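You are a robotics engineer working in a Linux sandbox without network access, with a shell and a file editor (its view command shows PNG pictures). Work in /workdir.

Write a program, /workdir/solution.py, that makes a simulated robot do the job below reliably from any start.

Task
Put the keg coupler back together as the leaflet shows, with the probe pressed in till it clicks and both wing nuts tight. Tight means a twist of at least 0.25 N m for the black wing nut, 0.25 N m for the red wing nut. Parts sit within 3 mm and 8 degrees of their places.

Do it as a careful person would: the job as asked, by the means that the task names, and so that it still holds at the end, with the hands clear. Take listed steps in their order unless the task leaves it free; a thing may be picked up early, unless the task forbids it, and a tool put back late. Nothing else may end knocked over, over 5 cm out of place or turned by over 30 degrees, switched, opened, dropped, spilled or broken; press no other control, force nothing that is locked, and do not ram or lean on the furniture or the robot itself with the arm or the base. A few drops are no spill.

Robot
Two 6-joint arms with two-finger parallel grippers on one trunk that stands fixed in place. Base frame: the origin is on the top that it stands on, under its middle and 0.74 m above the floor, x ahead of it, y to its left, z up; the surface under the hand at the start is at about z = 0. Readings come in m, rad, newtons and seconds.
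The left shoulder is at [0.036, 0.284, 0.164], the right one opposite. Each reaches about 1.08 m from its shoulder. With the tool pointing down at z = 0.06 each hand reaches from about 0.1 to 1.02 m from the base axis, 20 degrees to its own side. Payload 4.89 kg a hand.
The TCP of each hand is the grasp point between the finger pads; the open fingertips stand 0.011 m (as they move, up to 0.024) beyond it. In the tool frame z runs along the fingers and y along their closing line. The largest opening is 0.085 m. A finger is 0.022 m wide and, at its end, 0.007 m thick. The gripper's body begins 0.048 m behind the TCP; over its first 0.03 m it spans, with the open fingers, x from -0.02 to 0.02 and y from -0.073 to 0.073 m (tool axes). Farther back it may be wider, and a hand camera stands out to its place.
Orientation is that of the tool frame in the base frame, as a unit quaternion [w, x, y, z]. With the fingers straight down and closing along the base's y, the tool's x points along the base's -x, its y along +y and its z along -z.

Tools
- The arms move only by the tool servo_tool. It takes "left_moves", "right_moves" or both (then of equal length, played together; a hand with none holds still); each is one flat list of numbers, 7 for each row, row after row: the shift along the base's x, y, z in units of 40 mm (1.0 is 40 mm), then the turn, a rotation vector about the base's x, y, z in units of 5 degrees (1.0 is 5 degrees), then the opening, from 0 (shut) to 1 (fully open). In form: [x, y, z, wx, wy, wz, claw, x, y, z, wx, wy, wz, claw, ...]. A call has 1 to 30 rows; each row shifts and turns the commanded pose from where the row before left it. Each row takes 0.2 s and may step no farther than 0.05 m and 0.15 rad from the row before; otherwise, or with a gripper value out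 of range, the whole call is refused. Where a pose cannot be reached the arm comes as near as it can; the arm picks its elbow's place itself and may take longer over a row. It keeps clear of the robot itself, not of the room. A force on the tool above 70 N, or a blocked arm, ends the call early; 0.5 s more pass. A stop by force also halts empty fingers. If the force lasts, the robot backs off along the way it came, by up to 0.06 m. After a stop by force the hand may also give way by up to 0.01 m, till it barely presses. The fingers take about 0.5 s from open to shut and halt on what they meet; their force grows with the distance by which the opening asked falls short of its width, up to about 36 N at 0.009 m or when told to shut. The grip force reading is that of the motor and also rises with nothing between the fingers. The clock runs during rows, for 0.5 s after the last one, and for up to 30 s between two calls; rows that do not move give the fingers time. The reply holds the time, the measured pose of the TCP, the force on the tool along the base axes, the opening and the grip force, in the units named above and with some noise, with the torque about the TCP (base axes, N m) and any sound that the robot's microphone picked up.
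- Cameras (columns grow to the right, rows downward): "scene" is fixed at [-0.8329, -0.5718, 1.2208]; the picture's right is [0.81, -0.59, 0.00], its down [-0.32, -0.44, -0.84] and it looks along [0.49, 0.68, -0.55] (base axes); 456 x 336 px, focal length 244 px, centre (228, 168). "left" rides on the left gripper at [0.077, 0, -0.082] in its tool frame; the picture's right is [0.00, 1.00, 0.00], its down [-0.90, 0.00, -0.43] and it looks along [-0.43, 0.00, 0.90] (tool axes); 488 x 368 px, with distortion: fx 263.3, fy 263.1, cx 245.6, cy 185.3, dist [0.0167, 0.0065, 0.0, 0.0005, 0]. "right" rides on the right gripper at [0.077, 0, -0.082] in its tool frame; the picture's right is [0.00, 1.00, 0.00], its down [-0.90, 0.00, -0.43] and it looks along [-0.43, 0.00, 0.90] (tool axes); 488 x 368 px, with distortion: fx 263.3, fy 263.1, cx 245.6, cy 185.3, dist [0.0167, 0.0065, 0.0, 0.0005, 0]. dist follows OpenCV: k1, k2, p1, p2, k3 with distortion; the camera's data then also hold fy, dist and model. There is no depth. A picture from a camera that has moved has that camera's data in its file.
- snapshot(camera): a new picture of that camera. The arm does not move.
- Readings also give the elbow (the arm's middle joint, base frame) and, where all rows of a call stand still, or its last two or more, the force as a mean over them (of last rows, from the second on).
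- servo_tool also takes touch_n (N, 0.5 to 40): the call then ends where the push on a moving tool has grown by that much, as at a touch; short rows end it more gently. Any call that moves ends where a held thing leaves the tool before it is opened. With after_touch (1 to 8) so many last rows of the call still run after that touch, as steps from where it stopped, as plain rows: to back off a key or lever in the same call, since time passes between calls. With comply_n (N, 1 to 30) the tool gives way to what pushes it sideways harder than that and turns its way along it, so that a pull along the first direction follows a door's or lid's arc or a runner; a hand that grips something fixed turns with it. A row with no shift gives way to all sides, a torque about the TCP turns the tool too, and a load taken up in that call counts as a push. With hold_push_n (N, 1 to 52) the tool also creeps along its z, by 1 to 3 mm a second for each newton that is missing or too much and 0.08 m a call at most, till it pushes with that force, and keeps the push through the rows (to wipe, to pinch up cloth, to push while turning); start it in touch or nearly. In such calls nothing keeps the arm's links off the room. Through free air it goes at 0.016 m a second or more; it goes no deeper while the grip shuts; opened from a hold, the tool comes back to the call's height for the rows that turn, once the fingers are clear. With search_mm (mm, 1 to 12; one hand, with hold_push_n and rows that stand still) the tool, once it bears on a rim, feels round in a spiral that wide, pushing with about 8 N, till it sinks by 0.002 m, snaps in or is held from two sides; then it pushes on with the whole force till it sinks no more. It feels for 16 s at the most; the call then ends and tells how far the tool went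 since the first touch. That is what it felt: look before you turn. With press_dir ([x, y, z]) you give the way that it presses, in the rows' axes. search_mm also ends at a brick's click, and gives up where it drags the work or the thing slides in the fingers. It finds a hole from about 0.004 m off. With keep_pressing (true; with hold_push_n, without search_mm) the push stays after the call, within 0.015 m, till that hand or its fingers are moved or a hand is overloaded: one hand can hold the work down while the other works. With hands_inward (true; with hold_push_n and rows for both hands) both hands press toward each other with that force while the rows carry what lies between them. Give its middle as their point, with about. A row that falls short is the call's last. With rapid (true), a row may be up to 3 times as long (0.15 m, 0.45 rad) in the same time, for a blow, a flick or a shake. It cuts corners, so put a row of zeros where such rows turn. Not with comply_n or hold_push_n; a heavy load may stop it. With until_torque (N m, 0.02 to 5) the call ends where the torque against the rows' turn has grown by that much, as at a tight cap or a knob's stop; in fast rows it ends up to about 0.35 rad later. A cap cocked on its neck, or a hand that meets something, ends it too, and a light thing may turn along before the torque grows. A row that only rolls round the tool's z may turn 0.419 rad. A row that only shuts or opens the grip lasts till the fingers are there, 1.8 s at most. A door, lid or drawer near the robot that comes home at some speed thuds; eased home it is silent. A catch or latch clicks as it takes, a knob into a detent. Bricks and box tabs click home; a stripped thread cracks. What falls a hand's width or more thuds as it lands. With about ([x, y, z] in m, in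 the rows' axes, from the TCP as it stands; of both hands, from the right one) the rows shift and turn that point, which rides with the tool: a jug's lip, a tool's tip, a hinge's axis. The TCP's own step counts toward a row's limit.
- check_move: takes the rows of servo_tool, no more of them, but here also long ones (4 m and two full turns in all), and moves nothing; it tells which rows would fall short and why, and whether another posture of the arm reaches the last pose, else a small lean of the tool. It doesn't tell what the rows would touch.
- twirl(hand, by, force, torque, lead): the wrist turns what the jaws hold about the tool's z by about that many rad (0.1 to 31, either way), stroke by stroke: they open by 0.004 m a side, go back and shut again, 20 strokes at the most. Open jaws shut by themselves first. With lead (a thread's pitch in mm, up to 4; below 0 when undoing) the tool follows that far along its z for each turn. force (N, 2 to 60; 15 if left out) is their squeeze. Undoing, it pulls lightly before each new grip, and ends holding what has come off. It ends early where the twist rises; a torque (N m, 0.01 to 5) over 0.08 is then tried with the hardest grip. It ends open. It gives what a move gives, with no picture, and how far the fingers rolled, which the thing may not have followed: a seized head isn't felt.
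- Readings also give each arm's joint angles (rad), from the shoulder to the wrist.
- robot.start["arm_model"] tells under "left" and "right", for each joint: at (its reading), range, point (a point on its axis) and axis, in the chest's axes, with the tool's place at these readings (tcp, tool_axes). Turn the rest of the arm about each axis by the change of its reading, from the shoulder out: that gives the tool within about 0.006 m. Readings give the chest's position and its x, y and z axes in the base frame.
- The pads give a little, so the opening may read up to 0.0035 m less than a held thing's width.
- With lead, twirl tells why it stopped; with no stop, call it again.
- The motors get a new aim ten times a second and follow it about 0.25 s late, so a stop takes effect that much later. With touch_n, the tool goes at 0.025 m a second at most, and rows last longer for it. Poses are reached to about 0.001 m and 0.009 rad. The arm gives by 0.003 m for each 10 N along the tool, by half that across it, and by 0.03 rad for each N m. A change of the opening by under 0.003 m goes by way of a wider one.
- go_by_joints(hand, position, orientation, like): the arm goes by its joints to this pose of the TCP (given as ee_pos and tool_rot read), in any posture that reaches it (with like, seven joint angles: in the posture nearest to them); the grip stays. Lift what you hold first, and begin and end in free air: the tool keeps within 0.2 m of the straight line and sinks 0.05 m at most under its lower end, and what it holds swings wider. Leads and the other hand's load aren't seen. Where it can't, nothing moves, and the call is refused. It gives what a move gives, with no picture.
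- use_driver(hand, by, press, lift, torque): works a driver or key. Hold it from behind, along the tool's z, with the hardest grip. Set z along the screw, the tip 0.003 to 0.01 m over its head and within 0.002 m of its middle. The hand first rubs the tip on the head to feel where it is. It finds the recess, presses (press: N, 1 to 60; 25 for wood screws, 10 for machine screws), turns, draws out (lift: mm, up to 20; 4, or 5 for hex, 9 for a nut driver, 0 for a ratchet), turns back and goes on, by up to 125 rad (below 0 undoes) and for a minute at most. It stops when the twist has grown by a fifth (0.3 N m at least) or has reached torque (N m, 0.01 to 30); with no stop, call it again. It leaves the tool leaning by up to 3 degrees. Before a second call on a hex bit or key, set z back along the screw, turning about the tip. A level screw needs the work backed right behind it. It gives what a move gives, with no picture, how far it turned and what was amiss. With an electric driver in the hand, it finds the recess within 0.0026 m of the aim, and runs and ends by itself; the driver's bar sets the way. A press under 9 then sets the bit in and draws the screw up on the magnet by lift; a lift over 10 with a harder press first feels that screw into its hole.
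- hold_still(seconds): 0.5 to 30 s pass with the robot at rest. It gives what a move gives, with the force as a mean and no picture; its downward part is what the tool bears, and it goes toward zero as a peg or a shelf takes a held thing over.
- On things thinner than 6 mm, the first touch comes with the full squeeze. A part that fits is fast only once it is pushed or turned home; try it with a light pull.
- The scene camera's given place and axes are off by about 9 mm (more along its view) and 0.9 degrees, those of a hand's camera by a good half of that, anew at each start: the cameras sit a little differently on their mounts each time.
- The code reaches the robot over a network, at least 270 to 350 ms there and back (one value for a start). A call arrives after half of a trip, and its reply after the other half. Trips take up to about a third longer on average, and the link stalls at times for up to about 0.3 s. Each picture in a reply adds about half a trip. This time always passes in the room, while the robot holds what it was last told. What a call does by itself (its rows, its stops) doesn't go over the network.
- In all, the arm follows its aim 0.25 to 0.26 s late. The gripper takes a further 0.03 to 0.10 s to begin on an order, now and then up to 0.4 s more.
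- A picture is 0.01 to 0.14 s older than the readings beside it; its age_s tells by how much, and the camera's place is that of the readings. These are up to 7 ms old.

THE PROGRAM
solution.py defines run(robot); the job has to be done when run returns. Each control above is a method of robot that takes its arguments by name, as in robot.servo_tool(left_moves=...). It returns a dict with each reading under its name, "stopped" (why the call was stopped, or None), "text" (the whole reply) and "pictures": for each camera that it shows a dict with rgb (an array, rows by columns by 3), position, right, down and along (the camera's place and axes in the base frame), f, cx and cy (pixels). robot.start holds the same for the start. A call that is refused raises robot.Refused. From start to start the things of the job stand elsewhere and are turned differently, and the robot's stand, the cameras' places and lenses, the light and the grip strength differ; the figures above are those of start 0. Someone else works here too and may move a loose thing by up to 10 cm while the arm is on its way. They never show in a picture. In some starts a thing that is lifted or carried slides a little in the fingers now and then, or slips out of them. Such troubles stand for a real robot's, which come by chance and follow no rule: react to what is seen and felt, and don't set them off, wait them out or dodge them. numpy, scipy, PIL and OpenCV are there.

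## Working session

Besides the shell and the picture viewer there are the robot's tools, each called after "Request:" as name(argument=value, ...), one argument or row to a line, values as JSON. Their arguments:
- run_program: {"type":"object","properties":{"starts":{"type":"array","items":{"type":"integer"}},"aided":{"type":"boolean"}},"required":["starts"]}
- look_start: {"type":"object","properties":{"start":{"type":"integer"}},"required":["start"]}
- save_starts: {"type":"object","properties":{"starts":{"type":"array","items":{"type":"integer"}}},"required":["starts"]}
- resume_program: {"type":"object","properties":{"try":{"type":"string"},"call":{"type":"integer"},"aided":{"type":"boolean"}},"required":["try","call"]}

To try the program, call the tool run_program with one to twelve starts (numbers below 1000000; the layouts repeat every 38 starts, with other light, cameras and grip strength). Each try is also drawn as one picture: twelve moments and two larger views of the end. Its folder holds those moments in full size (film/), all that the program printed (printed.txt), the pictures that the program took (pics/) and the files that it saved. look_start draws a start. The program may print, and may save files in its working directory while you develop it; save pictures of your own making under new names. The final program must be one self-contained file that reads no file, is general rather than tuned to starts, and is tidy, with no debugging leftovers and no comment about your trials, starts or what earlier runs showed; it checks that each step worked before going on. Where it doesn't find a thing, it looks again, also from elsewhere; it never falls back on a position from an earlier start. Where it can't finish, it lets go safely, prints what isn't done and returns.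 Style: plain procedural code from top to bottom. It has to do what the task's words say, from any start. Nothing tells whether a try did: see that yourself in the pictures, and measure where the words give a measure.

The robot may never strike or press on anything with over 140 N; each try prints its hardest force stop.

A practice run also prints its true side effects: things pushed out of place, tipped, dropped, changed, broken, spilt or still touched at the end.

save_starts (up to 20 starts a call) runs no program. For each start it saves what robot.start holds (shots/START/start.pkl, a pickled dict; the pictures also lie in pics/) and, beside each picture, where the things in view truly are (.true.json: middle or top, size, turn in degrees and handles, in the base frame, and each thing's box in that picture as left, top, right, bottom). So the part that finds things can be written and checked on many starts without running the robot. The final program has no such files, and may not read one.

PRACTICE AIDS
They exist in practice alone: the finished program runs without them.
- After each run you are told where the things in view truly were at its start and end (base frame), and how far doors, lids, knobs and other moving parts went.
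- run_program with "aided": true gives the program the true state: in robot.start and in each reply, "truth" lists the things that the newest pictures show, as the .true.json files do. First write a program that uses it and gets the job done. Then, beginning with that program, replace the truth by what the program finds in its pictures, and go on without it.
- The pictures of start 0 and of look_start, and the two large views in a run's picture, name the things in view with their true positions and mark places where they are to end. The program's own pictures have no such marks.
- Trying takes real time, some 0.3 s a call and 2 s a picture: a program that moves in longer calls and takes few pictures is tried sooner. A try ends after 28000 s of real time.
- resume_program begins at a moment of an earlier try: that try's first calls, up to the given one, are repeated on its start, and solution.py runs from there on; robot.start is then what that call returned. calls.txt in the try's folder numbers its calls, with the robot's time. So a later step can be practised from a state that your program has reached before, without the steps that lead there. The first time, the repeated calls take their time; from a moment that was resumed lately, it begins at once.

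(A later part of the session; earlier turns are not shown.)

```bash
cd /workdir; sed -n 236,430p src/d_assembly.py
```

```text
            least = abs(lean) / 20 if abs(lean) <= STEEPEST else lean_cost(kind, abs(lean) - STEEPEST)
            for side, depth, margin in itertools.product((0, -3.5, 3.5, -7, 7), {reach, 2.5, 8}, (6, 3.5)):
                shift = np.array((side, 0, depth - fingertip(width)))
                cost = (awkwardness(yaw, pitch) + least + abs(side) / 5 + abs(depth - reach) / 2 + (6 - margin) / 3
                        + (abs(turn) / 30 if turns else 0))
                load = dict(kind=kind, pose=placed(held, held[:3, 3] - shift), height=height, width=width,
                            opening=width + 2 * margin)
                options.append((cost, dict(tool=tool @ frame(shift), load=load, turn=(yaw, pitch), least=least)))

    def extra_cost(grasp):
        tool, load = grasp['tool'], grasp['load']
        astray = [tool @ frame((x, 0, 1.2)) for x in (-1.2, 1.2)]
        if clearance(astray, [body_of(part)], 0.2, (load['width'] + 1.5, load['opening'])) < 0.2:
            return None
        back = approach(tool)
        here = room_cost(back, bodies, load)
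        snags = (overlap(PARTS[kind]['pieces'], stop @ load['pose'], bodies, 1.5) for stop in back[1:])
        if here is None or not perched(part) and any(snags):
            return None
        there = min(next(ways, (99, None))[0] for ways in (seatings(step, load, bodies), landings(load)))
        blind = hidden(place_of(part)[None], (tool @ HOVER @ CAMERA)[:3, 3], bodies)[0]
        return here + there + 3 * blind - grasp['least']

    return (grasp for _, grasp in best_first(options, extra_cost))


def approach(tool):
    """Poses on the hand's way to a pose and back: along its fingers, and straight up from there."""
    return [tool, *between(tool, tool @ HOVER, [0.5]), *upward(tool @ HOVER)]


def useful_shifts(part):
    """Shifts that bring a part into the open or tip a nut off its rim, each with its cost and a height to push at."""
    pieces, pose = body_of(part)
    if on_rim(part):
        return [(0, -30 * pose[:3, 2] * (1, 1, 0), 24)]
    bodies = obstacles(part)
    walls = [(BODY if shapes is fixtures['station'][0] else shapes, at) for shapes, at in bodies if shapes is not TABLE]
    middle = place_of(part)
    lift = (0, 0, 6 if floor_under(corners_of(part['kind'], pose)).any() else 3)
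    shifts = []
    for heading, length in itertools.product(range(0, 360, 20), (45, 25, 12)):
        way = spin(heading)[:3, 0]
        room = min(openness(middle + length * way, walls), 60)
        snags = (overlap(pieces, frame(far * way + lift) @ pose, bodies, 2.5) for far in range(length, 0, -5))
        if room > min(openness(middle, walls) + 3, 45) and not any(snags):
            x, y, _ = apply(coupler, middle + length * way)
            shifts.append((np.hypot(x - 280, abs(y) - 180) / 25 - room / 3, length * way, 2.5))
    return shifts


def tops_of(part):
    """Places on top of a part: over its middle and near its ends."""
    pieces, pose = body_of(part)
    for share in (1, 0.2, 1.8):
        line = apply(pose, share * middle_of(part['kind'], HERE)) + np.outer(range(80), (0, 0, 1))
        yield from line[np.min([outside(shape, apply(inv(pose), line)) for shape in pieces], axis=0) < 0][-1:]


def nudges(part):
    """Straight ways, as (start, end), along which the shut fingertips push a part or else roll it, the best first."""
    pieces, pose = body_of(part)
    bodies, tops = obstacles(part), list(tops_of(part))
    outline = apply(pose, np.vstack([shape['points'] for shape in pieces]))
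    tips = box((-11, 11), (-11, 11), (fingertip(0) - 6, fingertip(0)))['corners']
    options = []
    for cost, shift, height in useful_shifts(part):
        way, up = shift / norm(shift), np.array((0, 0, 1))
        across = np.cross(up, way)
        sides = (outline @ across).min() + np.ptp(outline @ across) * np.array((0.5, 0.15, 0.85))
        rears = [(outline[abs(outline @ across - side) < 14] @ way).min() * way + side * across for side in sides]
        for yaw, pitch in itertools.product(range(-165, 166, 15), (0, -15, 15, -30, 30, 45, 58)):
            turn = pointing(yaw, pitch)
            low = apply(turn, tips)
            low = low[low[:, 2] < low[:, 2].min() + 9]
            front = ((low @ way).max() + 4) * way + (low @ across).mean() * across + low[:, 2].min() * up
            edge = apply(turn, (-10 * np.sign(pitch), 0, fingertip(0) - 1))
            places = [(2 * bool(k), rear + (outline[:, 2].min() + height) * up - front) for k, rear in enumerate(rears)]
            for extra, place in places + [(10, top - edge) for top in tops]:
                nudge = placed(turn, place), placed(turn, place + shift + 4 * way)
                options.append((cost + extra + awkwardness(yaw, pitch) / 2, nudge))

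    def extra_cost(nudge):
        if clearance(nudge, bodies, 1.5, (0,)) < 1.5 or clearance(evenly(*nudge, 8, 8), bodies, 1.5, (0,)) < 1.5:
            return None
        costs = [room_cost(approach(tool), bodies, dict(width=0, opening=0)) for tool in nudge]
        if None in costs or clearance(approach(raised(nudge[0], 6)), [body_of(part)], 1, (0,)) < 1:
            return None
        return sum(costs)

    return (nudge for _, nudge in best_first(options, extra_cost))


def nudge_out(robot, part):
    """Move a part that cannot be grasped a little way; gives whether a hand got at it."""
    for hand in hands_for(part['pose'][:3, 3]):
        call_on(robot, hand)
        refused = set()
        for start, end in nudges(part):
            turn = tuple(numbers_of(start)[3:].round())
            if turn not in refused and try_travel(robot, hand, raised(start, 6) @ HOVER, 0, then=[start, end]):
                if not feel(robot, hand, raised(start, 6), 3, step=4)['stopped']:
                    feel(robot, hand, start, 3, step=1)
                    feel(robot, hand, end, 6, step=3)
                    part['pose'] = frame((aim_of(hand) - start)[:3, 3] * (0.6, 0.6, 0)) @ part['pose']
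                clear = raised(between(aim_of(hand), start, [0.15])[0], 6)
                glide(robot, hand, clear, clear @ HOVER, pace=15)
                return True
            refused.add(turn)
    return False


def reach_for(robot, step, part):
    """Bring a hand over a part, set to grasp it in a way that has not yet failed; gives the hand and the grasp."""
    for hand in hands_for(part['pose'][:3, 3]):
        call_on(robot, hand)
        refused = set()
        for grasp in grasps(step, part):
            if grasp['turn'] not in refused and (hand, grasp['turn']) not in step['failed']:
                if try_travel(robot, hand, grasp['tool'] @ HOVER, grasp['load']['opening'], then=[grasp['tool']]):
                    return hand, grasp
                refused.add(grasp['turn'])
                if len(refused) > 40:
                    break
    if nudge_out(robot, part):
        raise NoWay(f'no hand could grasp the {part["kind"]} where it lay')
    forget(part)
    step['dismissed'].append((part['kind'], place_of(part)))
    raise Lost(f'the {part["kind"]} lies where no finger gets at it')


def holds(hand):
    load = arms[hand]['load']
    return bool(load) and abs(arms[hand]['width'] + 0.5 - load['width']) < 3.5


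def shut_on(robot, hand, width):
    for opening in (width + 2, width - 2, width - SQUEEZE):
        set_opening(robot, hand, opening)


def squared(pose, height):
    """A part's pose in the hand once the pads have centred and squared it at this height."""
    point, axis = apply(pose, (0, 0, height)), pose[:3, 2]
    turn = np.degrees(np.cross(axis, axis * (1, 0, 1) / norm(axis[::2])))
    return frame(point * (1, 0, 1), turn) @ frame(-point) @ pose


def pick_up(robot, step, part, shots):
    """Take a loose part; gives the hand that then holds it."""
    kind = part['kind']
    hand, grasp = reach_for(robot, step, part)
    step['failed'].append((hand, grasp['turn']))
    shot = take_picture(robot, hand)
    pose, _ = refit(kind, part['pose'], shots + [shot], screens(part))
    if in_view(part, [shot], screens(part)) and proof(kind, pose, [shot], screens(part)) < 0.6 * SEEN:
        raise Mishap(f'the {kind} is no longer where it was')
    tool = frame(middle_of(kind, pose) - place_of(part)) @ grasp['tool']
    touched = feel(robot, hand, tool, 6, step=4)['stopped']
    if norm((tool_pose(hand) - tool)[:3, 3]) > 3:
        raise Mishap(f'the fingers did not get down to the {kind}')
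    if touched:
        glide(robot, hand, tool_pose(hand) @ frame((0, 0, -0.7)))
    load = grasp['load']
    held = inv(tool_pose(hand)) @ tool @ load['pose'] if kind == 'ball' else inv(tool_pose(hand)) @ pose
    shut_on(robot, hand, load['width'])
    arms[hand]['load'] = dict(load, pose=squared(held, load['height']))
    if not holds(hand):
        raise Mishap(f'the fingers missed the {kind}')
    step['failed'].pop()
    forget(part)
    glide(robot, hand, raised(aim_of(hand), 2), aim_of(hand) @ HOVER, pace=15)
    return hand


# ---------------------------------------------------------------- putting down and putting in

FREE_SPOT = [lathe([(40, 1), (40, 30)], spacing=10)]


def regard_load(robot, hand):
    """Look how the part now sits in the hand, in which it may have slid."""
    shot = take_picture(robot, hand)
    load, tool = arms[hand]['load'], tool_of(shot)
    kind = load['kind']
    if not holds(hand):
        raise Mishap(f'the {kind} has slipped out')
    spreads = 0.8, 0.3, 2, 0.3, 0.01 if kind == 'ball' else 2, 0.01 if kind in ROUND else 5
    fits = []
    for slide in (0, -2.5, -5, -7.5, -10, -12.5, 2.5, 5):
        fits.append(settle(kind, raised(tool @ load['pose'], slide), [shot], screens(), spreads, (4, 3, 2, 1.5),
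                           spin(numbers_of(tool)[5])))
        if fits[-1][1] > SURE:
            break
    pose, score = best_fit(fits)
```

```bash
cd /workdir; cat dev/hook.py; cat dev/ed.py; cat dev/mkresume.py; cat dev/lib.py
```

```text
# ---- development hook
import pickle as _pk, time as _tm, inspect as _in, re as _re
np.set_printoptions(suppress=True, linewidth=200)
_NAMES = {'check ball': 'ball', 'ball retainer': 'retainer', 'brass tailpiece': 'tailpiece', 'gas check valve': 'valve', 'black wing nut': 'black nut', 'red wing nut': 'red nut', 'coupler probe': 'probe'}
_state = dict(n=0, t0=_tm.time(), clock=0, truth=None)
def _log(*a):
    with open('log.txt', 'a') as f: print('%4.0f' % _state['clock'], *a, file=f)
def _vs(kind, pose):
    m = middle_of(kind, pose); c = [(apply(inv(coupler), np.array(t['centre']) * 1000), t) for t in _state['truth'] or [] if _NAMES.get(t['name']) == kind]
    o = 'mid %s T%.0f Y%.0f' % (m.round(1), tilt_of(pose), heading_of(pose))
    if c:
        p, t = min(c, key=lambda r: norm(r[0] - m)); o += ' err %s true T%d Y%d' % ((m - p).round(1), t['tilt'], t['yaw'])
    return o
_take = take_picture
def take_picture(robot, hand):
    class R:
        hold_still = staticmethod(robot.hold_still)
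        def snapshot(self, camera):
            r = robot.snapshot(camera=camera); _state['truth'] = r.get('truth'); return r
    shot = _take(R(), hand)
    shot['n'] = _state['n']; shot['truth'] = _state.get('truth'); _state['n'] += 1
    shot['by'] = [f.function for f in _in.stack(0)[1:7]]
    _pk.dump(dict(shot, rgb=shot['rgb'].astype('u1'), vivid=None, arms=arms, coupler=coupler, parts=parts, leaflet=fixtures.get('leaflet')), open('s%03d.pkl' % shot['n'], 'wb'))
    return shot
_note = note
def note(reply):
    _note(reply)
    _state['clock'] = reply['clock']; _state['reply'] = reply
    if reply['clock'] > _CAP: raise _Cap()
class _Cap(Exception): pass
_CAP = 2300
def _wrap(name, after):
    f = globals()[name]
    def g(*a, **k):
        try: r = f(*a, **k)
        except Mishap as e:
            if not getattr(e, 'seen', 0): e.seen = 1; _log('MISHAP in', name, ':', e, 's%d' % (_state['n'] - 1))
            raise
        m = after(r, *a, **k)
        if m: _log(name, m)
        return r
    globals()[name] = g
def _foot(hand):
    return ' foot %s' % (tool_pose(hand) @ arms[hand]['load']['pose'])[:3, 3].round(1) if arms[hand]['load'] else ' tcp %s' % tool_pose(hand)[:3, 3].round(1)
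def _servo(r, robot, hand, poses, **o):
    heard = _re.findall(r'heard: [^\n]*', r['text'])
    if heard or 'search_mm' in o or ('touch_n' in o and (r['stopped'] or arms[hand]['load'])) or r['stopped']:
        return '%s %s%s F%s T%.2f w%.1f %s' % (list(o.values()), _re.sub(r'stopped in row \d+ \(\w+ hand\): |; the commanded pose.*|the force on the tool changed by as much as was', '', str(r['stopped']))[:150], _foot(hand), arms[hand]['force'].round(0), _state['reply'][hand + '_ft_torque'][2], arms[hand]['width'], heard)
_wrap('servo', _servo)
_wrap('get_bearings', lambda r, *a: '%s real %d' % (coupler[:2, 3].round(2), _tm.time() - _state['t0']))
_wrap('locate', lambda r, robot, step: '%s s%d %.2f %s known %d real %d' % (step['kind'], _state['n'] - 1, _state['score'], _vs(step['kind'], r[0]['pose']), len(parts), _tm.time() - _state['t0']))
_wrap('reach_for', lambda r, robot, step, part: '%s yaw %.0f pitch %d open %d held %s' % (r[0], *r[1]['turn'], r[1]['load']['opening'], apply(r[1]['load']['pose'], (0, 0, r[1]['load']['height'])).round(1)))
_wrap('pick_up', lambda r, *a: 'w%.1f g%.0f held %s' % (arms[r]['width'], _state['reply'][r + '_grip_force'], arms[r]['load']['pose'][:3, 3].round(1)))
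_settle = settle
def settle(*a, **k):
    r = _settle(*a, **k); _state['score'] = max(r[1], _state.get('score', 0) if _state.get('sn') == _state['n'] else 0); _state['sn'] = _state['n']; return r
_wrap('regard_load', lambda r, robot, hand: 's%d %.2f held %s yaw %.0f %s' % (_state['n'] - 1, _state['score'], arms[hand]['load']['pose'][:3, 3].round(1), numbers_of(tool_pose(hand))[5], _vs(arms[hand]['load']['kind'], tool_pose(hand) @ arms[hand]['load']['pose'])))
_wrap('seen_on_seat', lambda r, step, *a: 's%d %s %.2f foot %.1f %s' % (_state['n'] - 1, 'ok' if r else 'NOT', _state['score'], step['part']['pose'][2, 3], _vs(step['kind'], step['part']['pose'])))
_wrap('plan_stroke', lambda r, *a: _state.update(stroke=r))
_wrap('stroke', lambda r, robot, hand, nut: '%d..%d ended %.0f snug %d' % (*_state['stroke'], numbers_of(aim_of(hand))[5], r))
_wrap('tighten', lambda r, robot, hand, nut: 'yaw %.0f tight %d' % (numbers_of(aim_of(hand))[5], r))
_wrap('nudge_out', lambda r, robot, part: _vs(part['kind'], part['pose']) + ' ' + str([numbers_of(aim_of(h)).round() for h in HANDS]))
_wrap('set_down', lambda r, *a: _vs(parts[-1]['kind'], parts[-1]['pose']))
for _n in ('put_in', 'press_probe', 'screw_down', 'do_step', 'check_seat', 'check_ball', 'free_hand', 'travel'): _wrap(_n, lambda *a, **k: None)
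_run = run
def run(robot):
    try: _run(robot)
    except _Cap: print('CAP')
    except Exception:
        import traceback; _log(traceback.format_exc()); print('CRASH', traceback.format_exc()[-150:])
    _log('END real %d' % (_tm.time() - _state['t0']), [s['done'] for s in steps].count(True))
def edit(p,*pairs):
    s=open(p).read()
    for a,b in pairs:
        assert s.count(a)==1,(p,s.count(a),a)
        s=s.replace(a,b)
    open(p,'w').write(s)
def between(p,a,b,new):
    s=open(p).read(); i=s.index(a); j=s.index(b,i) if b else len(s)
    open(p,'w').write(s[:i]+new+s[j:])
A,B,C,D,H='src/a_geometry.py','src/b_vision.py','src/c_motion.py','src/d_assembly.py','dev/hook.py'
# usage: mkresume.py run shotnumber body.py : solution.py = src + hook + saved state + body (defines go(robot))
import sys,pickle,base64,glob,zlib
s=pickle.load(open('runs/%s/s%03d.pkl'%(sys.argv[1],int(sys.argv[2])),'rb'))
st={k:s[k] for k in ('arms','coupler','parts','leaflet')}
out=''.join(open(f).read() for f in sorted(glob.glob('src/[a-z]_*.py')))+open('dev/hook.py').read()
out+='''
import base64 as _b, zlib as _z
def _restore(robot):
    s = _pk.loads(_z.decompress(_b.b64decode(%r)))
    begin_steps(); arms.update(s['arms']); coupler[:] = s['coupler']; parts[:] = s['parts']
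    fixtures.update(table=(TABLE, HERE), station=(STANDS + BODY, HERE), leaflet=s['leaflet'], mast=(MAST, inv(coupler)))
    for step, part in zip(steps, [p for p in parts if p['fitted']]): step.update(part=part, done=True)
    global _CAP
    _CAP += robot.start['clock']
    note(robot.start)
    for hand in HANDS: arms[hand].update(aim=arms[hand]['reading'], foot=np.array((60, 420 if hand == 'left' else -420, 0.)))
'''%base64.b64encode(zlib.compress(pickle.dumps(st)))
out+=open(sys.argv[3]).read()+'''
def _run(robot):
    _restore(robot); go(robot)
'''
open('solution.py','w').write(out)
import pickle, glob, time, sys, json
import numpy as np
np.set_printoptions(suppress=True, linewidth=200)
for _f in sorted(glob.glob('src/[a-z]_*.py')): exec(open(_f).read())
begin_steps(); STEPS=steps
NAMES = {'check ball': 'ball', 'ball retainer': 'retainer', 'brass tailpiece': 'tailpiece', 'gas check valve': 'valve', 'black wing nut': 'black nut', 'red wing nut': 'red nut', 'coupler probe': 'probe'}
def shots_of(d):
    S=[pickle.load(open(f,'rb')) for f in sorted(glob.glob(d+'/s???.pkl'))]
    for s in S: s['rgb']=s['rgb'].astype('f'); s['vivid']=vivid(s['rgb'])
    restore(S[-1]); return S
def restore(s):
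    arms.update(s['arms']); coupler[:]=s['coupler']; parts[:]=s['parts']
    fixtures.update(table=(TABLE,HERE),station=(STANDS+BODY,HERE),leaflet=s['leaflet'],mast=(MAST, inv(coupler)))
def overlay(shot,items,centre=None,half=50,sc=3,text=''):
    im=cv2.resize(shot['rgb'][:,:,::-1],None,fx=sc,fy=sc,interpolation=cv2.INTER_CUBIC).clip(0,255); im=(255*(im/255.)**.75).astype('u1')
    for model,pose in items:
        for u,v in (edge_points(model,pose,shot,[(STANDS+BODY,HERE)])[1]+.5)*sc-.5:
            if 0<=v<im.shape[0]-1 and 0<=u<im.shape[1]-1: im[int(round(v)),int(round(u))]=(0,255,255) if model is not PARTS['tailpiece'] and model is not PARTS['valve'] else (255,255,0)
    if centre is not None:
        u,v=np.clip(project(shot,centre)[0].round().astype(int),0,(487,367)); im=cv2.copyMakeBorder(im,*[half*sc]*4,0)[v*sc:(v+2*half)*sc,u*sc:(u+2*half)*sc]
    im=im[::-1,::-1].copy(); cv2.putText(im,text,(2,10),0,.35,(255,255,255)); return im
def sheet(ims,cols,out='v/a.png'):
    ims=list(ims)
    while len(ims)%cols: ims.append(0*ims[0])
    cv2.imwrite(out,np.vstack([np.hstack(ims[i:i+cols]) for i in range(0,len(ims),cols)]))

def truth_of(shots):
    T={}
    for s in shots:
        for t in s['truth'] or []:
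            if t['name'] in NAMES:
                c=apply(inv(coupler),np.array(t['centre'])*1000); k=NAMES[t['name']]
                T[k,int(t['centre'][0]*1000)//9,int(t['centre'][1]*1000)//9]=(k,c,t['yaw'],t['tilt'])
    return list(T.values())
def versus(kind,pose,T):
    m=middle_of(kind,pose); c=[t for t in T if t[0]==kind]
    if not c: return m*np.nan,0,0
    t=min(c,key=lambda t:norm(t[1]-m))
    return m-t[1],tilt_of(pose)-t[3],0 if kind in ROUND else (heading_of(pose)-t[2]+90)%180-90
ALL=['probe','ball','retainer','tailpiece','black nut','valve','tailpiece','red nut']
```

```bash
cd /workdir; sed -n 428,482p src/d_assembly.py; cat runs/039_start47/log.txt | cut -c1-220 | tail -60
```

```text
        if fits[-1][1] > SURE:
            break
    pose, score = best_fit(fits)
    if score < 0.6 * SEEN:
        raise Mishap(f'the {kind} sits askew in the hand')
    load['pose'] = inv(tool) @ pose


def release(robot, hand):
    """Let go of the load and draw back."""
    set_opening(robot, hand, arms[hand]['load']['opening'])
    arms[hand]['load'] = None
    glide(robot, hand, raised(aim_of(hand), 40), pace=20)


def load_pose(hand):
    return tool_pose(hand) @ arms[hand]['load']['pose']


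def set_down(robot, hand):
    """Put the load on a free spot of the table, as nearly upright as the hand can and with room to take it again."""
    load = arms[hand]['load']
    kind, bodies = load['kind'], obstacles()
    pitches = list(landings(load))[:5]
    options = []
    for spot in apply(inv(coupler), [(x, y, 0) for x in range(140, 430, 40) for y in range(-360, 361, 40)]):
        room = gap(FREE_SPOT, frame(spot), bodies, 40)
        if room > 0 and hands_for(spot)[:1] == [hand]:
            far = norm((spot - aim_of(hand)[:3, 3])[:2])
            options += [(cost + awkwardness(yaw, 0) / 2 + far / 150 - room / 12, (spot, yaw, pitch))
                        for cost, pitch in pitches for yaw in (0, -45, 45, -90, 90)]

    def extra_cost(option):
        spot, yaw, pitch = option
        tool = standing(load, spot, yaw, pitch)
        cost = room_cost(upward(tool), bodies, load)
        if cost is not None and tilt_of(tool @ load['pose']) > STEADY[kind]:
            grip_point = apply(tool @ load['pose'], (0, 0, GRIPS[kind][0][0]))
            again = placed(pointing(yaw, -36 * np.sign(upright_pitch(load))), grip_point)
            cost += 8 * (clearance(approach(raised(again, 30)), bodies, 10, (45,)) < 10
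                         or wrist_span(hand, again) < ELBOW_ROOM + 20)
        return cost

    for _, option in itertools.islice(best_first(options, extra_cost), 80):
        tool = standing(load, *option)
        if try_travel(robot, hand, raised(tool, 20), then=[tool]):
            feel(robot, hand, raised(tool, -8), 3, step=1.5)
            parts.append(dict(kind=kind, pose=load_pose(hand), fitted=False))
            release(robot, hand)
            return
    raise NoWay(f'there is no free spot for the {kind}')


def over_seat(hand, step, height):
    """The tool's pose that holds the load upright over its seat with its foot at this height."""
1026 seen_on_seat s72 ok 0.56 foot 65.5 mid [ 0. 72. 76.] T0 Y0 err [ 0.3  0.1 -0. ] true T0 Y-94
1042 locate tailpiece s74 0.52 mid [-75.9 -30.8  18.5] T0 Y0 err [0.4 0.4 0.5] true T0 Y80 known 8 real 1503
1057 reach_for left yaw -15 pitch 0 open 22 held [-0.  -0.  17.5]
1070 pick_up w10.9 g33 held [-0.8 -0.  39.6]
1073 servo [] the held thing left the tool foot [-37.8  19.5 164.5] F[ 1.  1. -0.] T-0.02 w0.0 ['heard: thud']
1073 MISHAP in put_in : the left hand stopped: stopped in row 12 (left hand): the held thing left the tool; the commanded pose is now the measured one s75
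1085 seen_on_seat s77 ok 0.60 foot 65.5 mid [ 0. 72. 76.] T0 Y-0 err [ 0.3  0.1 -0. ] true T0 Y-94
1110 locate tailpiece s81 0.48 mid [-97.8  -9.5   8.1] T101 Y-32 err [-0.5  0.7  0.1] true T101 Y35 known 8 real 1562
1120 reach_for left yaw -32 pitch 15 open 22 held [-0. -0. 22.]
1133 pick_up w10.7 g34 held [-24.1   0.   10. ]
1133 MISHAP in put_in : the tailpiece has to be taken in another grip s82
1146 servo [3]  asked foot [124.2 101.4  10.1] F[ 1.  1. -0.] T-0.04 w10.7 []
1150 set_down mid [124.2 119.7  12.2] T83 Y89 err [ 124.5  119.9 -132.8] true T0 Y16
1165 seen_on_seat s84 ok 0.58 foot 65.5 mid [ 0. 72. 76.] T0 Y-0 err [ 0.3  0.1 -0. ] true T0 Y-94
1177 locate tailpiece s86 0.51 mid [124.4 121.2   8.1] T101 Y-90 err [-0.2  0.3  0.1] true T101 Y-37 known 8 real 1617
1191 reach_for left yaw 90 pitch 52 open 22 held [-7.  0. 22.]
1204 pick_up w10.6 g36 held [ 9.3 -0.  35.4]
1218 regard_load s88 0.28 held [15.5  0.1 40.9] yaw 0 mid [ -0.6  72.2 119.7] T1 Y-0 err [-1.3  0.3 -1.3] true T5 Y-15
1223 servo [3]  asked foot [-0.1 71.5 83.9] F[ 1. -0. -0.] T-0.01 w10.6 []
1229 seen_on_seat s89 NOT 0.40 foot 85.5 mid [  0.  72. 104.] T0 Y-0 err [2.3 0.1 1. ] true T18 Y-17
1248 seen_on_seat s91 NOT 0.33 foot 85.5 mid [  0.  72. 104.] T0 Y-0 err [2.3 0.1 1. ] true T18 Y-17
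1248 MISHAP in check_seat : the tailpiece is not on its seat s91
1262 locate tailpiece s93 0.58 mid [ -2.8  72.  104.1] T18 Y-178 err [-0.5  0.1  1.1] true T18 Y-17 known 8 real 1684
1267 reach_for left yaw 1 pitch 0 open 22 held [ 0.   0.  17.5]
1280 pick_up w10.3 g37 held [-7.9 -0.  37.4]
1284 regard_load s95 0.51 held [-7.8  0.2 37.9] yaw 0 mid [  0.5  70.8 124.8] T0 Y180 err [-0.2 -0.   0.8] true T0 Y-16
1290 servo [3]  asked foot [ 0.  72.  83.1] F[ 0. -0. -0.] T0.04 w10.3 []
1295 seen_on_seat s96 ok 0.60 foot 83.0 mid [  0.   72.  101.5] T0 Y-0 err [-0.7  0.1  0.5] true T0 Y-16
1316 locate red nut s98 0.74 mid [-78.2 171.   12. ] T0 Y171 err [0.2 0.1 0. ] true T0 Y-9 known 8 real 1727
1331 reach_for right yaw -9 pitch 45 open 46 held [-3.5 -0.  17.4]
1332 MISHAP in pick_up : the red nut is no longer where it was s99
1352 seen_on_seat s101 ok 0.54 foot 83.0 mid [  0.   72.  101.5] T0 Y-0 err [-0.7  0.1  0.5] true T0 Y-16
1430 locate red nut s107 0.67 mid [-110.7  245.2   12. ] T0 Y171 err [-0.3  0.4 -0. ] true T0 Y-9 known 8 real 1811
1522 servo [6]  asked tcp [-121.5  248.6   26.9] F[-0. -1. -1.] T-0.03 w0.0 []
1525 nudge_out mid [-100.7  236.8   12. ] T0 Y171 err [ 9.7 -8.  -0. ] true T0 Y-9 [array([-117.,  223.,   61.,   43.,   12.,  -75.]), array([ 185., -330.,  369.,    0.,   -0.,    0.])]
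1525 MISHAP in reach_for : no hand could grasp the red nut where it lay s107
1540 seen_on_seat s109 ok 0.53 foot 83.0 mid [  0.   72.  101.5] T0 Y0 err [-0.7  0.1  0.5] true T0 Y-16
1564 locate red nut s111 0.68 mid [-96.5 234.4  12. ] T0 Y10 err [-0.1 -0.4 -0. ] true T0 Y10 known 8 real 1972
1624 MISHAP in nudge_out : the right hand fell short s111
1637 seen_on_seat s113 ok 0.55 foot 83.0 mid [  0.   72.  101.5] T0 Y0 err [-0.7  0.1  0.5] true T0 Y-16
1662 locate red nut s115 0.65 mid [-96.8 234.8  12. ] T0 Y10 err [-0.4 -0.  -0. ] true T0 Y10 known 8 real 2101
1722 MISHAP in nudge_out : the right hand fell short s115
1736 seen_on_seat s117 ok 0.55 foot 83.0 mid [  0.   72.  101.5] T0 Y0 err [-0.7  0.1  0.5] true T0 Y-16
1762 locate red nut s119 0.65 mid [-96.6 234.7  12. ] T0 Y10 err [-0.2 -0.2 -0. ] true T0 Y10 known 8 real 2230
1821 MISHAP in nudge_out : the right hand fell short s119
1832 seen_on_seat s121 ok 0.54 foot 83.0 mid [  0.   72.  101.5] T0 Y-0 err [-0.7  0.1  0.5] true T0 Y-16
1858 locate red nut s123 0.65 mid [-96.5 235.1  12. ] T0 Y10 err [-0.1  0.2  0. ] true T0 Y10 known 8 real 2350
1922 MISHAP in nudge_out : the right hand fell short s123
1933 seen_on_seat s125 ok 0.54 foot 83.0 mid [  0.   72.  101.5] T0 Y-0 err [-0.7  0.1  0.5] true T0 Y-16
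1959 locate red nut s127 0.65 mid [-96.8 234.8  12. ] T0 Y10 err [-0.4 -0.   0. ] true T0 Y10 known 8 real 2477
2021 MISHAP in nudge_out : the right hand fell short s127
2032 seen_on_seat s129 ok 0.56 foot 83.0 mid [  0.   72.  101.5] T0 Y-0 err [-0.7  0.1  0.5] true T0 Y-16
2058 locate red nut s131 0.66 mid [-96.6 234.8  12. ] T0 Y10 err [-0.2 -0.   0. ] true T0 Y10 known 8 real 2597
2121 MISHAP in nudge_out : the right hand fell short s131
2132 seen_on_seat s133 ok 0.56 foot 83.0 mid [  0.   72.  101.5] T0 Y-0 err [-0.7  0.1  0.5] true T0 Y-16
2158 locate red nut s135 0.64 mid [-97.1 234.5  12. ] T0 Y10 err [-0.7 -0.3 -0. ] true T0 Y10 known 8 real 2708
2216 MISHAP in nudge_out : the right hand fell short s135
2228 seen_on_seat s137 ok 0.56 foot 83.0 mid [  0.   72.  101.5] T0 Y0 err [-0.7  0.1  0.5] true T0 Y-16
2254 locate red nut s139 0.65 mid [-96.3 234.7  12. ] T0 Y10 err [ 0.1 -0.1  0. ] true T0 Y10 known 8 real 2826
2311 END real 2919 7
```

```bash
cd /workdir; grep -E "stroke|tighten|T0\.[1-9]|T-0\.[1-9]" runs/039_start56/log.txt | cut -c1-200 | tail -50; grep -n "def screw_down" -A16 dev/sol_037.py
```

```text
 477 stroke 165..-105 ended -105 snug 0
 498 stroke 108..-105 ended -105 snug 0
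 518 stroke 75..-105 ended -105 snug 0
 537 stroke 75..-105 ended -105 snug 0
 557 stroke 75..-105 ended -105 snug 0
 571 servo [5, 0.18] the torque grew by the amount asked tcp [  0.6  -0.  145.9] F[ 0.  1. -0.] T-0.25 w32.6 []
 575 stroke 75..-105 ended 5 snug 1
 596 tighten yaw -9 tight 1
 622 stroke 165..-105 ended 164 snug 1
1107 stroke -39..-153 ended -153 snug 0
1127 stroke -27..-153 ended -153 snug 0
1146 stroke 90..27 ended 27 snug 0
1164 stroke -27..-153 ended -153 snug 0
1181 stroke -96..-153 ended -153 snug 0
1200 stroke -27..-153 ended -153 snug 0
1218 stroke 84..27 ended 27 snug 0
1237 stroke -27..-153 ended -153 snug 0
1255 stroke 81..27 ended 27 snug 0
1274 stroke -27..-153 ended -153 snug 0
1291 stroke -99..-153 ended -153 snug 0
1305 servo [5, 0.18] the torque grew by the amount asked tcp [ -0.5  70.5 102.6] F[ 0. -0. -1.] T-0.19 w32.7 []
1308 stroke -27..-153 ended -89 snug 1
1330 tighten yaw -72 tight 1
1351 stroke -54..-153 ended -56 snug 1
1742:def screw_down(robot, hand, step):
1743-    """Turn the nut stroke by stroke till it is snug, then push it tight."""
1744-    snug = False
1745-    for _ in range(30):
1746-        check_seat(robot, step, [take_picture(robot, hand)], 10)
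1747-        call_on(robot, hand)
1748-        if snug and tighten(robot, hand, step):
1749-            return
1750-        snug = False if snug else stroke(robot, hand, step)
1751-    raise Mishap(f'the {step["kind"]} does not get tight')
1752-
1753-
1754-# ---------------------------------------------------------------- the job
1755-
1756-def clear_coupler(robot, step):
1757-    """Take any other loose part off the coupler."""
1758-    for part in loose():
```

```bash
cd /workdir; cat dev/t51.py; cat dev/t63.py; cat dev/r2.py; ls runs | tail -14; grep -n "" runs/039_start56/calls.txt | sed -n '1,3p'; wc -l runs/039_start56/calls.txt
```

```text
exec(open('dev/lib.py').read())
d,name=sys.argv[1:3]; last=None
for f in sorted(glob.glob('runs/%s/s???.pkl'%d)):
    s=pickle.load(open(f,'rb'))
    for t in s['truth'] or []:
        if t['name']==name:
            c=apply(inv(s['coupler']),np.array(t['centre'])*1000).round()
            k=(tuple(c),t['tilt'],t['yaw'])
            if k!=last: print('\n',s['n'],c,t['tilt'],t['yaw'],s['by'][:4],end=': ')
            else: print(s['n'],end=' ')
            last=k
exec(open('dev/lib.py').read())
import re
for d in sorted(glob.glob(sys.argv[1])):
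    L=open(d+'/log.txt').read().split('\n'); out=[]
    tight=[i for i,l in enumerate(L) if 'tight 1' in l]
    for k,i in enumerate(tight[:2]):
        n=int(re.search(r' s(\d+) ',next(l for l in L[i:] if 'seen_on_seat' in l))[1])
        S=[pickle.load(open(d+'/s%03d.pkl'%m,'rb')) for m in (n-1,n)]; restore(S[-1])
        for s in S: s['rgb']=s['rgb'].astype('f'); s['vivid']=vivid(s['rgb'])
        st=STEPS[3 if k==0 else 6]; part=min((p for p in parts if p['kind']=='tailpiece'),key=lambda p:norm(p['pose'][:3,3]-st['seat']))
        pose,sc=settle('tailpiece',frame(st['seat']),S,screens(part),(3,3,.3,1,1,.01),(6,4,3,2,1.5))
        true=np.round(coupler[:2,3]/5)*5
        T=[np.array(t['centre'])*1000 for t in S[0]['truth'] if t['name']=='brass tailpiece']; t=min(T,key=lambda c:norm(c[:2]-true-st['seat'][:2]))
        out.append('%s fit %s tilt %.1f (%.2f) truth %s'%(L[i].split()[3],(apply(coupler,middle_of('tailpiece',pose))[:2]-true-st['seat'][:2]).round(1),tilt_of(pose),sc,t[:2]-true-st['seat'][:2]))
    print(d[5:],' | '.join(out))
def joints(robot, hand):
    M = robot.start['arm_model'][hand]; q = _state['reply'][hand + '_joint angles']
    T = np.eye(4); out = []
    for k in range(len(M['at'])):
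        p = np.array(M['point'][k]) * 1000; a = np.array(M['axis'][k])
        out.append((apply(inv(coupler) @ frame((0, 0, 164)) @ T, p).round(), (T[:3, :3] @ a).round(2)))
        T = T @ frame(p) @ frame(turn=a * np.degrees(q[k] - M['at'][k])) @ frame(-p)
    return out
def go(robot):
    for h in HANDS:
        arms[h].update(opening=OPEN, load=None)
        glide(robot, h, raised(aim_of(h), max(0, 380 - aim_of(h)[2, 3])))
    call_on(robot, 'right')
    spot = apply(inv(coupler), (540, -200, 0))
    pose = view_pose(spot, 80, STRAIGHT_DOWN, 320)
    print(numbers_of(pose).round(), clearance([pose], [fixtures['leaflet']], 200, (85,)))
    travel(robot, 'right', raised(pose, 80))
    r = feel(robot, 'right', pose, 4, step=4)
    print(r['stopped'], numbers_of(tool_pose('right')).round(), arms['right']['force'], _state['reply']['right_ft_torque'], _state['reply']['right_joint angles'])
    for j in joints(robot, 'right'): print(j)
    take_picture(robot, 'right')
    fixtures.pop('other arm')
    travel(robot, 'left', view_pose((300, -130, 280), -90, -65, 480))
    take_picture(robot, 'left')
038_start4
038_start8
039_start47
039_start49
039_start56
039_start57
039_start58
039_start59
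039_start60
039_start61
039_start62
039_start63
039_start76
039_start89
1:1 2.0 s servo_tool
2:2 3.8 s servo_tool
3:3 4.1 s check_move
713 runs/039_start56/calls.txt
```

```bash
cd /workdir; for r in 56 76 63 57; do for n in "red wing nut" "black wing nut"; do echo; echo == $r $n; python dev/t51.py 039_start$r "$n" | tail -4; done; done; awk '$2>1325 && $2<1362' runs/039_start56/calls.txt | tr '\n' ';'; echo;  awk '$2>590 && $2<630' runs/039_start56/calls.txt | tr '\n' ';'
```

```text
== 56 red wing nut
 96 [-0. 72. 85.] 0 -9.0 ['screw_down', 'g', 'do_step', 'g']: 
 97 [-0. 72. 85.] 0 -72.0 ['screw_down', 'g', 'do_step', 'g']: 
 98 [-0. 72. 85.] 0 -80.0 ['screw_down', 'g', 'do_step', 'g']: 
 99 [-0. 72. 85.] 0 -73.0 ['look_at', 'look_round', 'check_seat', 'g']: 100 
== 56 black wing nut
 44 [ -0.  -0. 129.] 0 61.0 ['screw_down', 'g', 'do_step', 'g']: 
 45 [ -0.  -0. 129.] 0 -10.0 ['screw_down', 'g', 'do_step', 'g']: 
 46 [ -0.   1. 129.] 1 -19.0 ['screw_down', 'g', 'do_step', 'g']: 
 47 [ -0.  -0. 129.] 0 -14.0 ['look_at', 'look_round', 'check_seat', 'g']: 48 49 50 51 52 53 54 55 56 57 58 59 60 61 62 63 64 65 66 67 68 69 70 71 72 73 74 75 76 77 78 79 80 81 82 83 84 85 86 87 88 89 90 91 92 93 94 95 96 97 98 99 100 
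== 76 red wing nut
 74 [-0. 72. 85.] 0 -8.0 ['screw_down', 'g', 'do_step', 'g']: 
 75 [-0. 72. 85.] 0 -80.0 ['screw_down', 'g', 'do_step', 'g']: 
 76 [-0. 72. 85.] 0 -81.0 ['screw_down', 'g', 'do_step', 'g']: 
 77 [-0. 72. 85.] 0 -73.0 ['look_at', 'look_round', 'check_seat', 'g']: 78 
== 76 black wing nut
 44 [ -0.  -0. 129.] 0 -119.0 ['screw_down', 'g', 'do_step', 'g']: 
 45 [ -0.  -0. 129.] 0 164.0 ['screw_down', 'g', 'do_step', 'g']: 
 46 [ -0.   1. 129.] 1 156.0 ['screw_down', 'g', 'do_step', 'g']: 
 47 [ -0.  -0. 129.] 0 160.0 ['look_at', 'look_round', 'check_seat', 'g']: 48 49 50 51 52 53 54 55 56 57 58 59 60 61 62 63 64 65 66 67 68 69 70 71 72 73 74 75 76 77 78 
== 63 red wing nut
 75 [-0. 72. 85.] 0 173.0 ['screw_down', 'g', 'do_step', 'g']: 
 76 [-0. 72. 85.] 0 102.0 ['screw_down', 'g', 'do_step', 'g']: 
 77 [-0. 72. 85.] 0 97.0 ['screw_down', 'g', 'do_step', 'g']: 
 78 [-0. 72. 85.] 0 101.0 ['look_at', 'look_round', 'check_seat', 'g']: 79 
== 63 black wing nut
 45 [ -0.  -0. 129.] 0 2.0 ['screw_down', 'g', 'do_step', 'g']: 
 46 [ -0.  -0. 129.] 0 -18.0 ['screw_down', 'g', 'do_step', 'g']: 
 47 [ -0.   1. 129.] 1 -25.0 ['screw_down', 'g', 'do_step', 'g']: 
 48 [ -0.   1. 129.] 1 -19.0 ['look_at', 'look_round', 'check_seat', 'g']: 49 50 51 52 53 54 55 56 57 58 59 60 61 62 63 64 65 66 67 68 69 70 71 72 73 74 75 76 77 78 79 
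== 57 red wing nut
 79 [-0. 72. 86.] 0 -8.0 ['screw_down', 'g', 'do_step', 'g']: 
 80 [-0. 72. 85.] 0 -135.0 ['screw_down', 'g', 'do_step', 'g']: 
 81 [-0. 72. 85.] 0 -164.0 ['screw_down', 'g', 'do_step', 'g']: 
 82 [-0. 72. 85.] 0 -170.0 ['screw_down', 'g', 'do_step', 'g']: 83 84 
== 57 black wing nut
 44 [ -0.  -0. 129.] 0 -120.0 ['screw_down', 'g', 'do_step', 'g']: 
 45 [ -0.  -0. 129.] 0 164.0 ['screw_down', 'g', 'do_step', 'g']: 
 46 [ -0.   1. 129.] 1 155.0 ['screw_down', 'g', 'do_step', 'g']: 
 47 [ -0.  -0. 129.] 0 161.0 ['look_at', 'look_round', 'check_seat', 'g']: 48 49 50 51 52 53 54 55 56 57 58 59 60 61 62 63 64 65 66 67 68 69 70 71 72 73 74 75 76 77 78 79 80 81 82 83 84 686 1326.7 s servo_tool;687 1329.6 s servo_tool;688 1330.9 s hold_still;689 1331.2 s snapshot;690 1333.2 s check_move;691 1335.1 s servo_tool;692 1336.8 s servo_tool;693 1340.2 s servo_tool;694 1342.2 s servo_tool;695 1344.5 s servo_tool;696 1346.5 s servo_tool;697 1347.6 s servo_tool;698 1349.2 s servo_tool;699 1351.3 s servo_tool;700 1352.0 s check_move;701 1353.8 s servo_tool;702 1355.5 s servo_tool;703 1361.1 s servo_tool;
303 593.5 s servo_tool;304 596.3 s servo_tool;305 597.6 s hold_still;306 597.9 s snapshot;307 599.5 s check_move;308 601.3 s servo_tool;309 603.1 s servo_tool;310 610.0 s servo_tool;311 611.2 s servo_tool;312 613.2 s servo_tool;313 615.5 s servo_tool;314 617.1 s servo_tool;315 618.2 s servo_tool;316 619.8 s servo_tool;317 621.9 s servo_tool;318 622.2 s check_move;319 628.6 s servo_tool;320 629.0 s check_move;
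```

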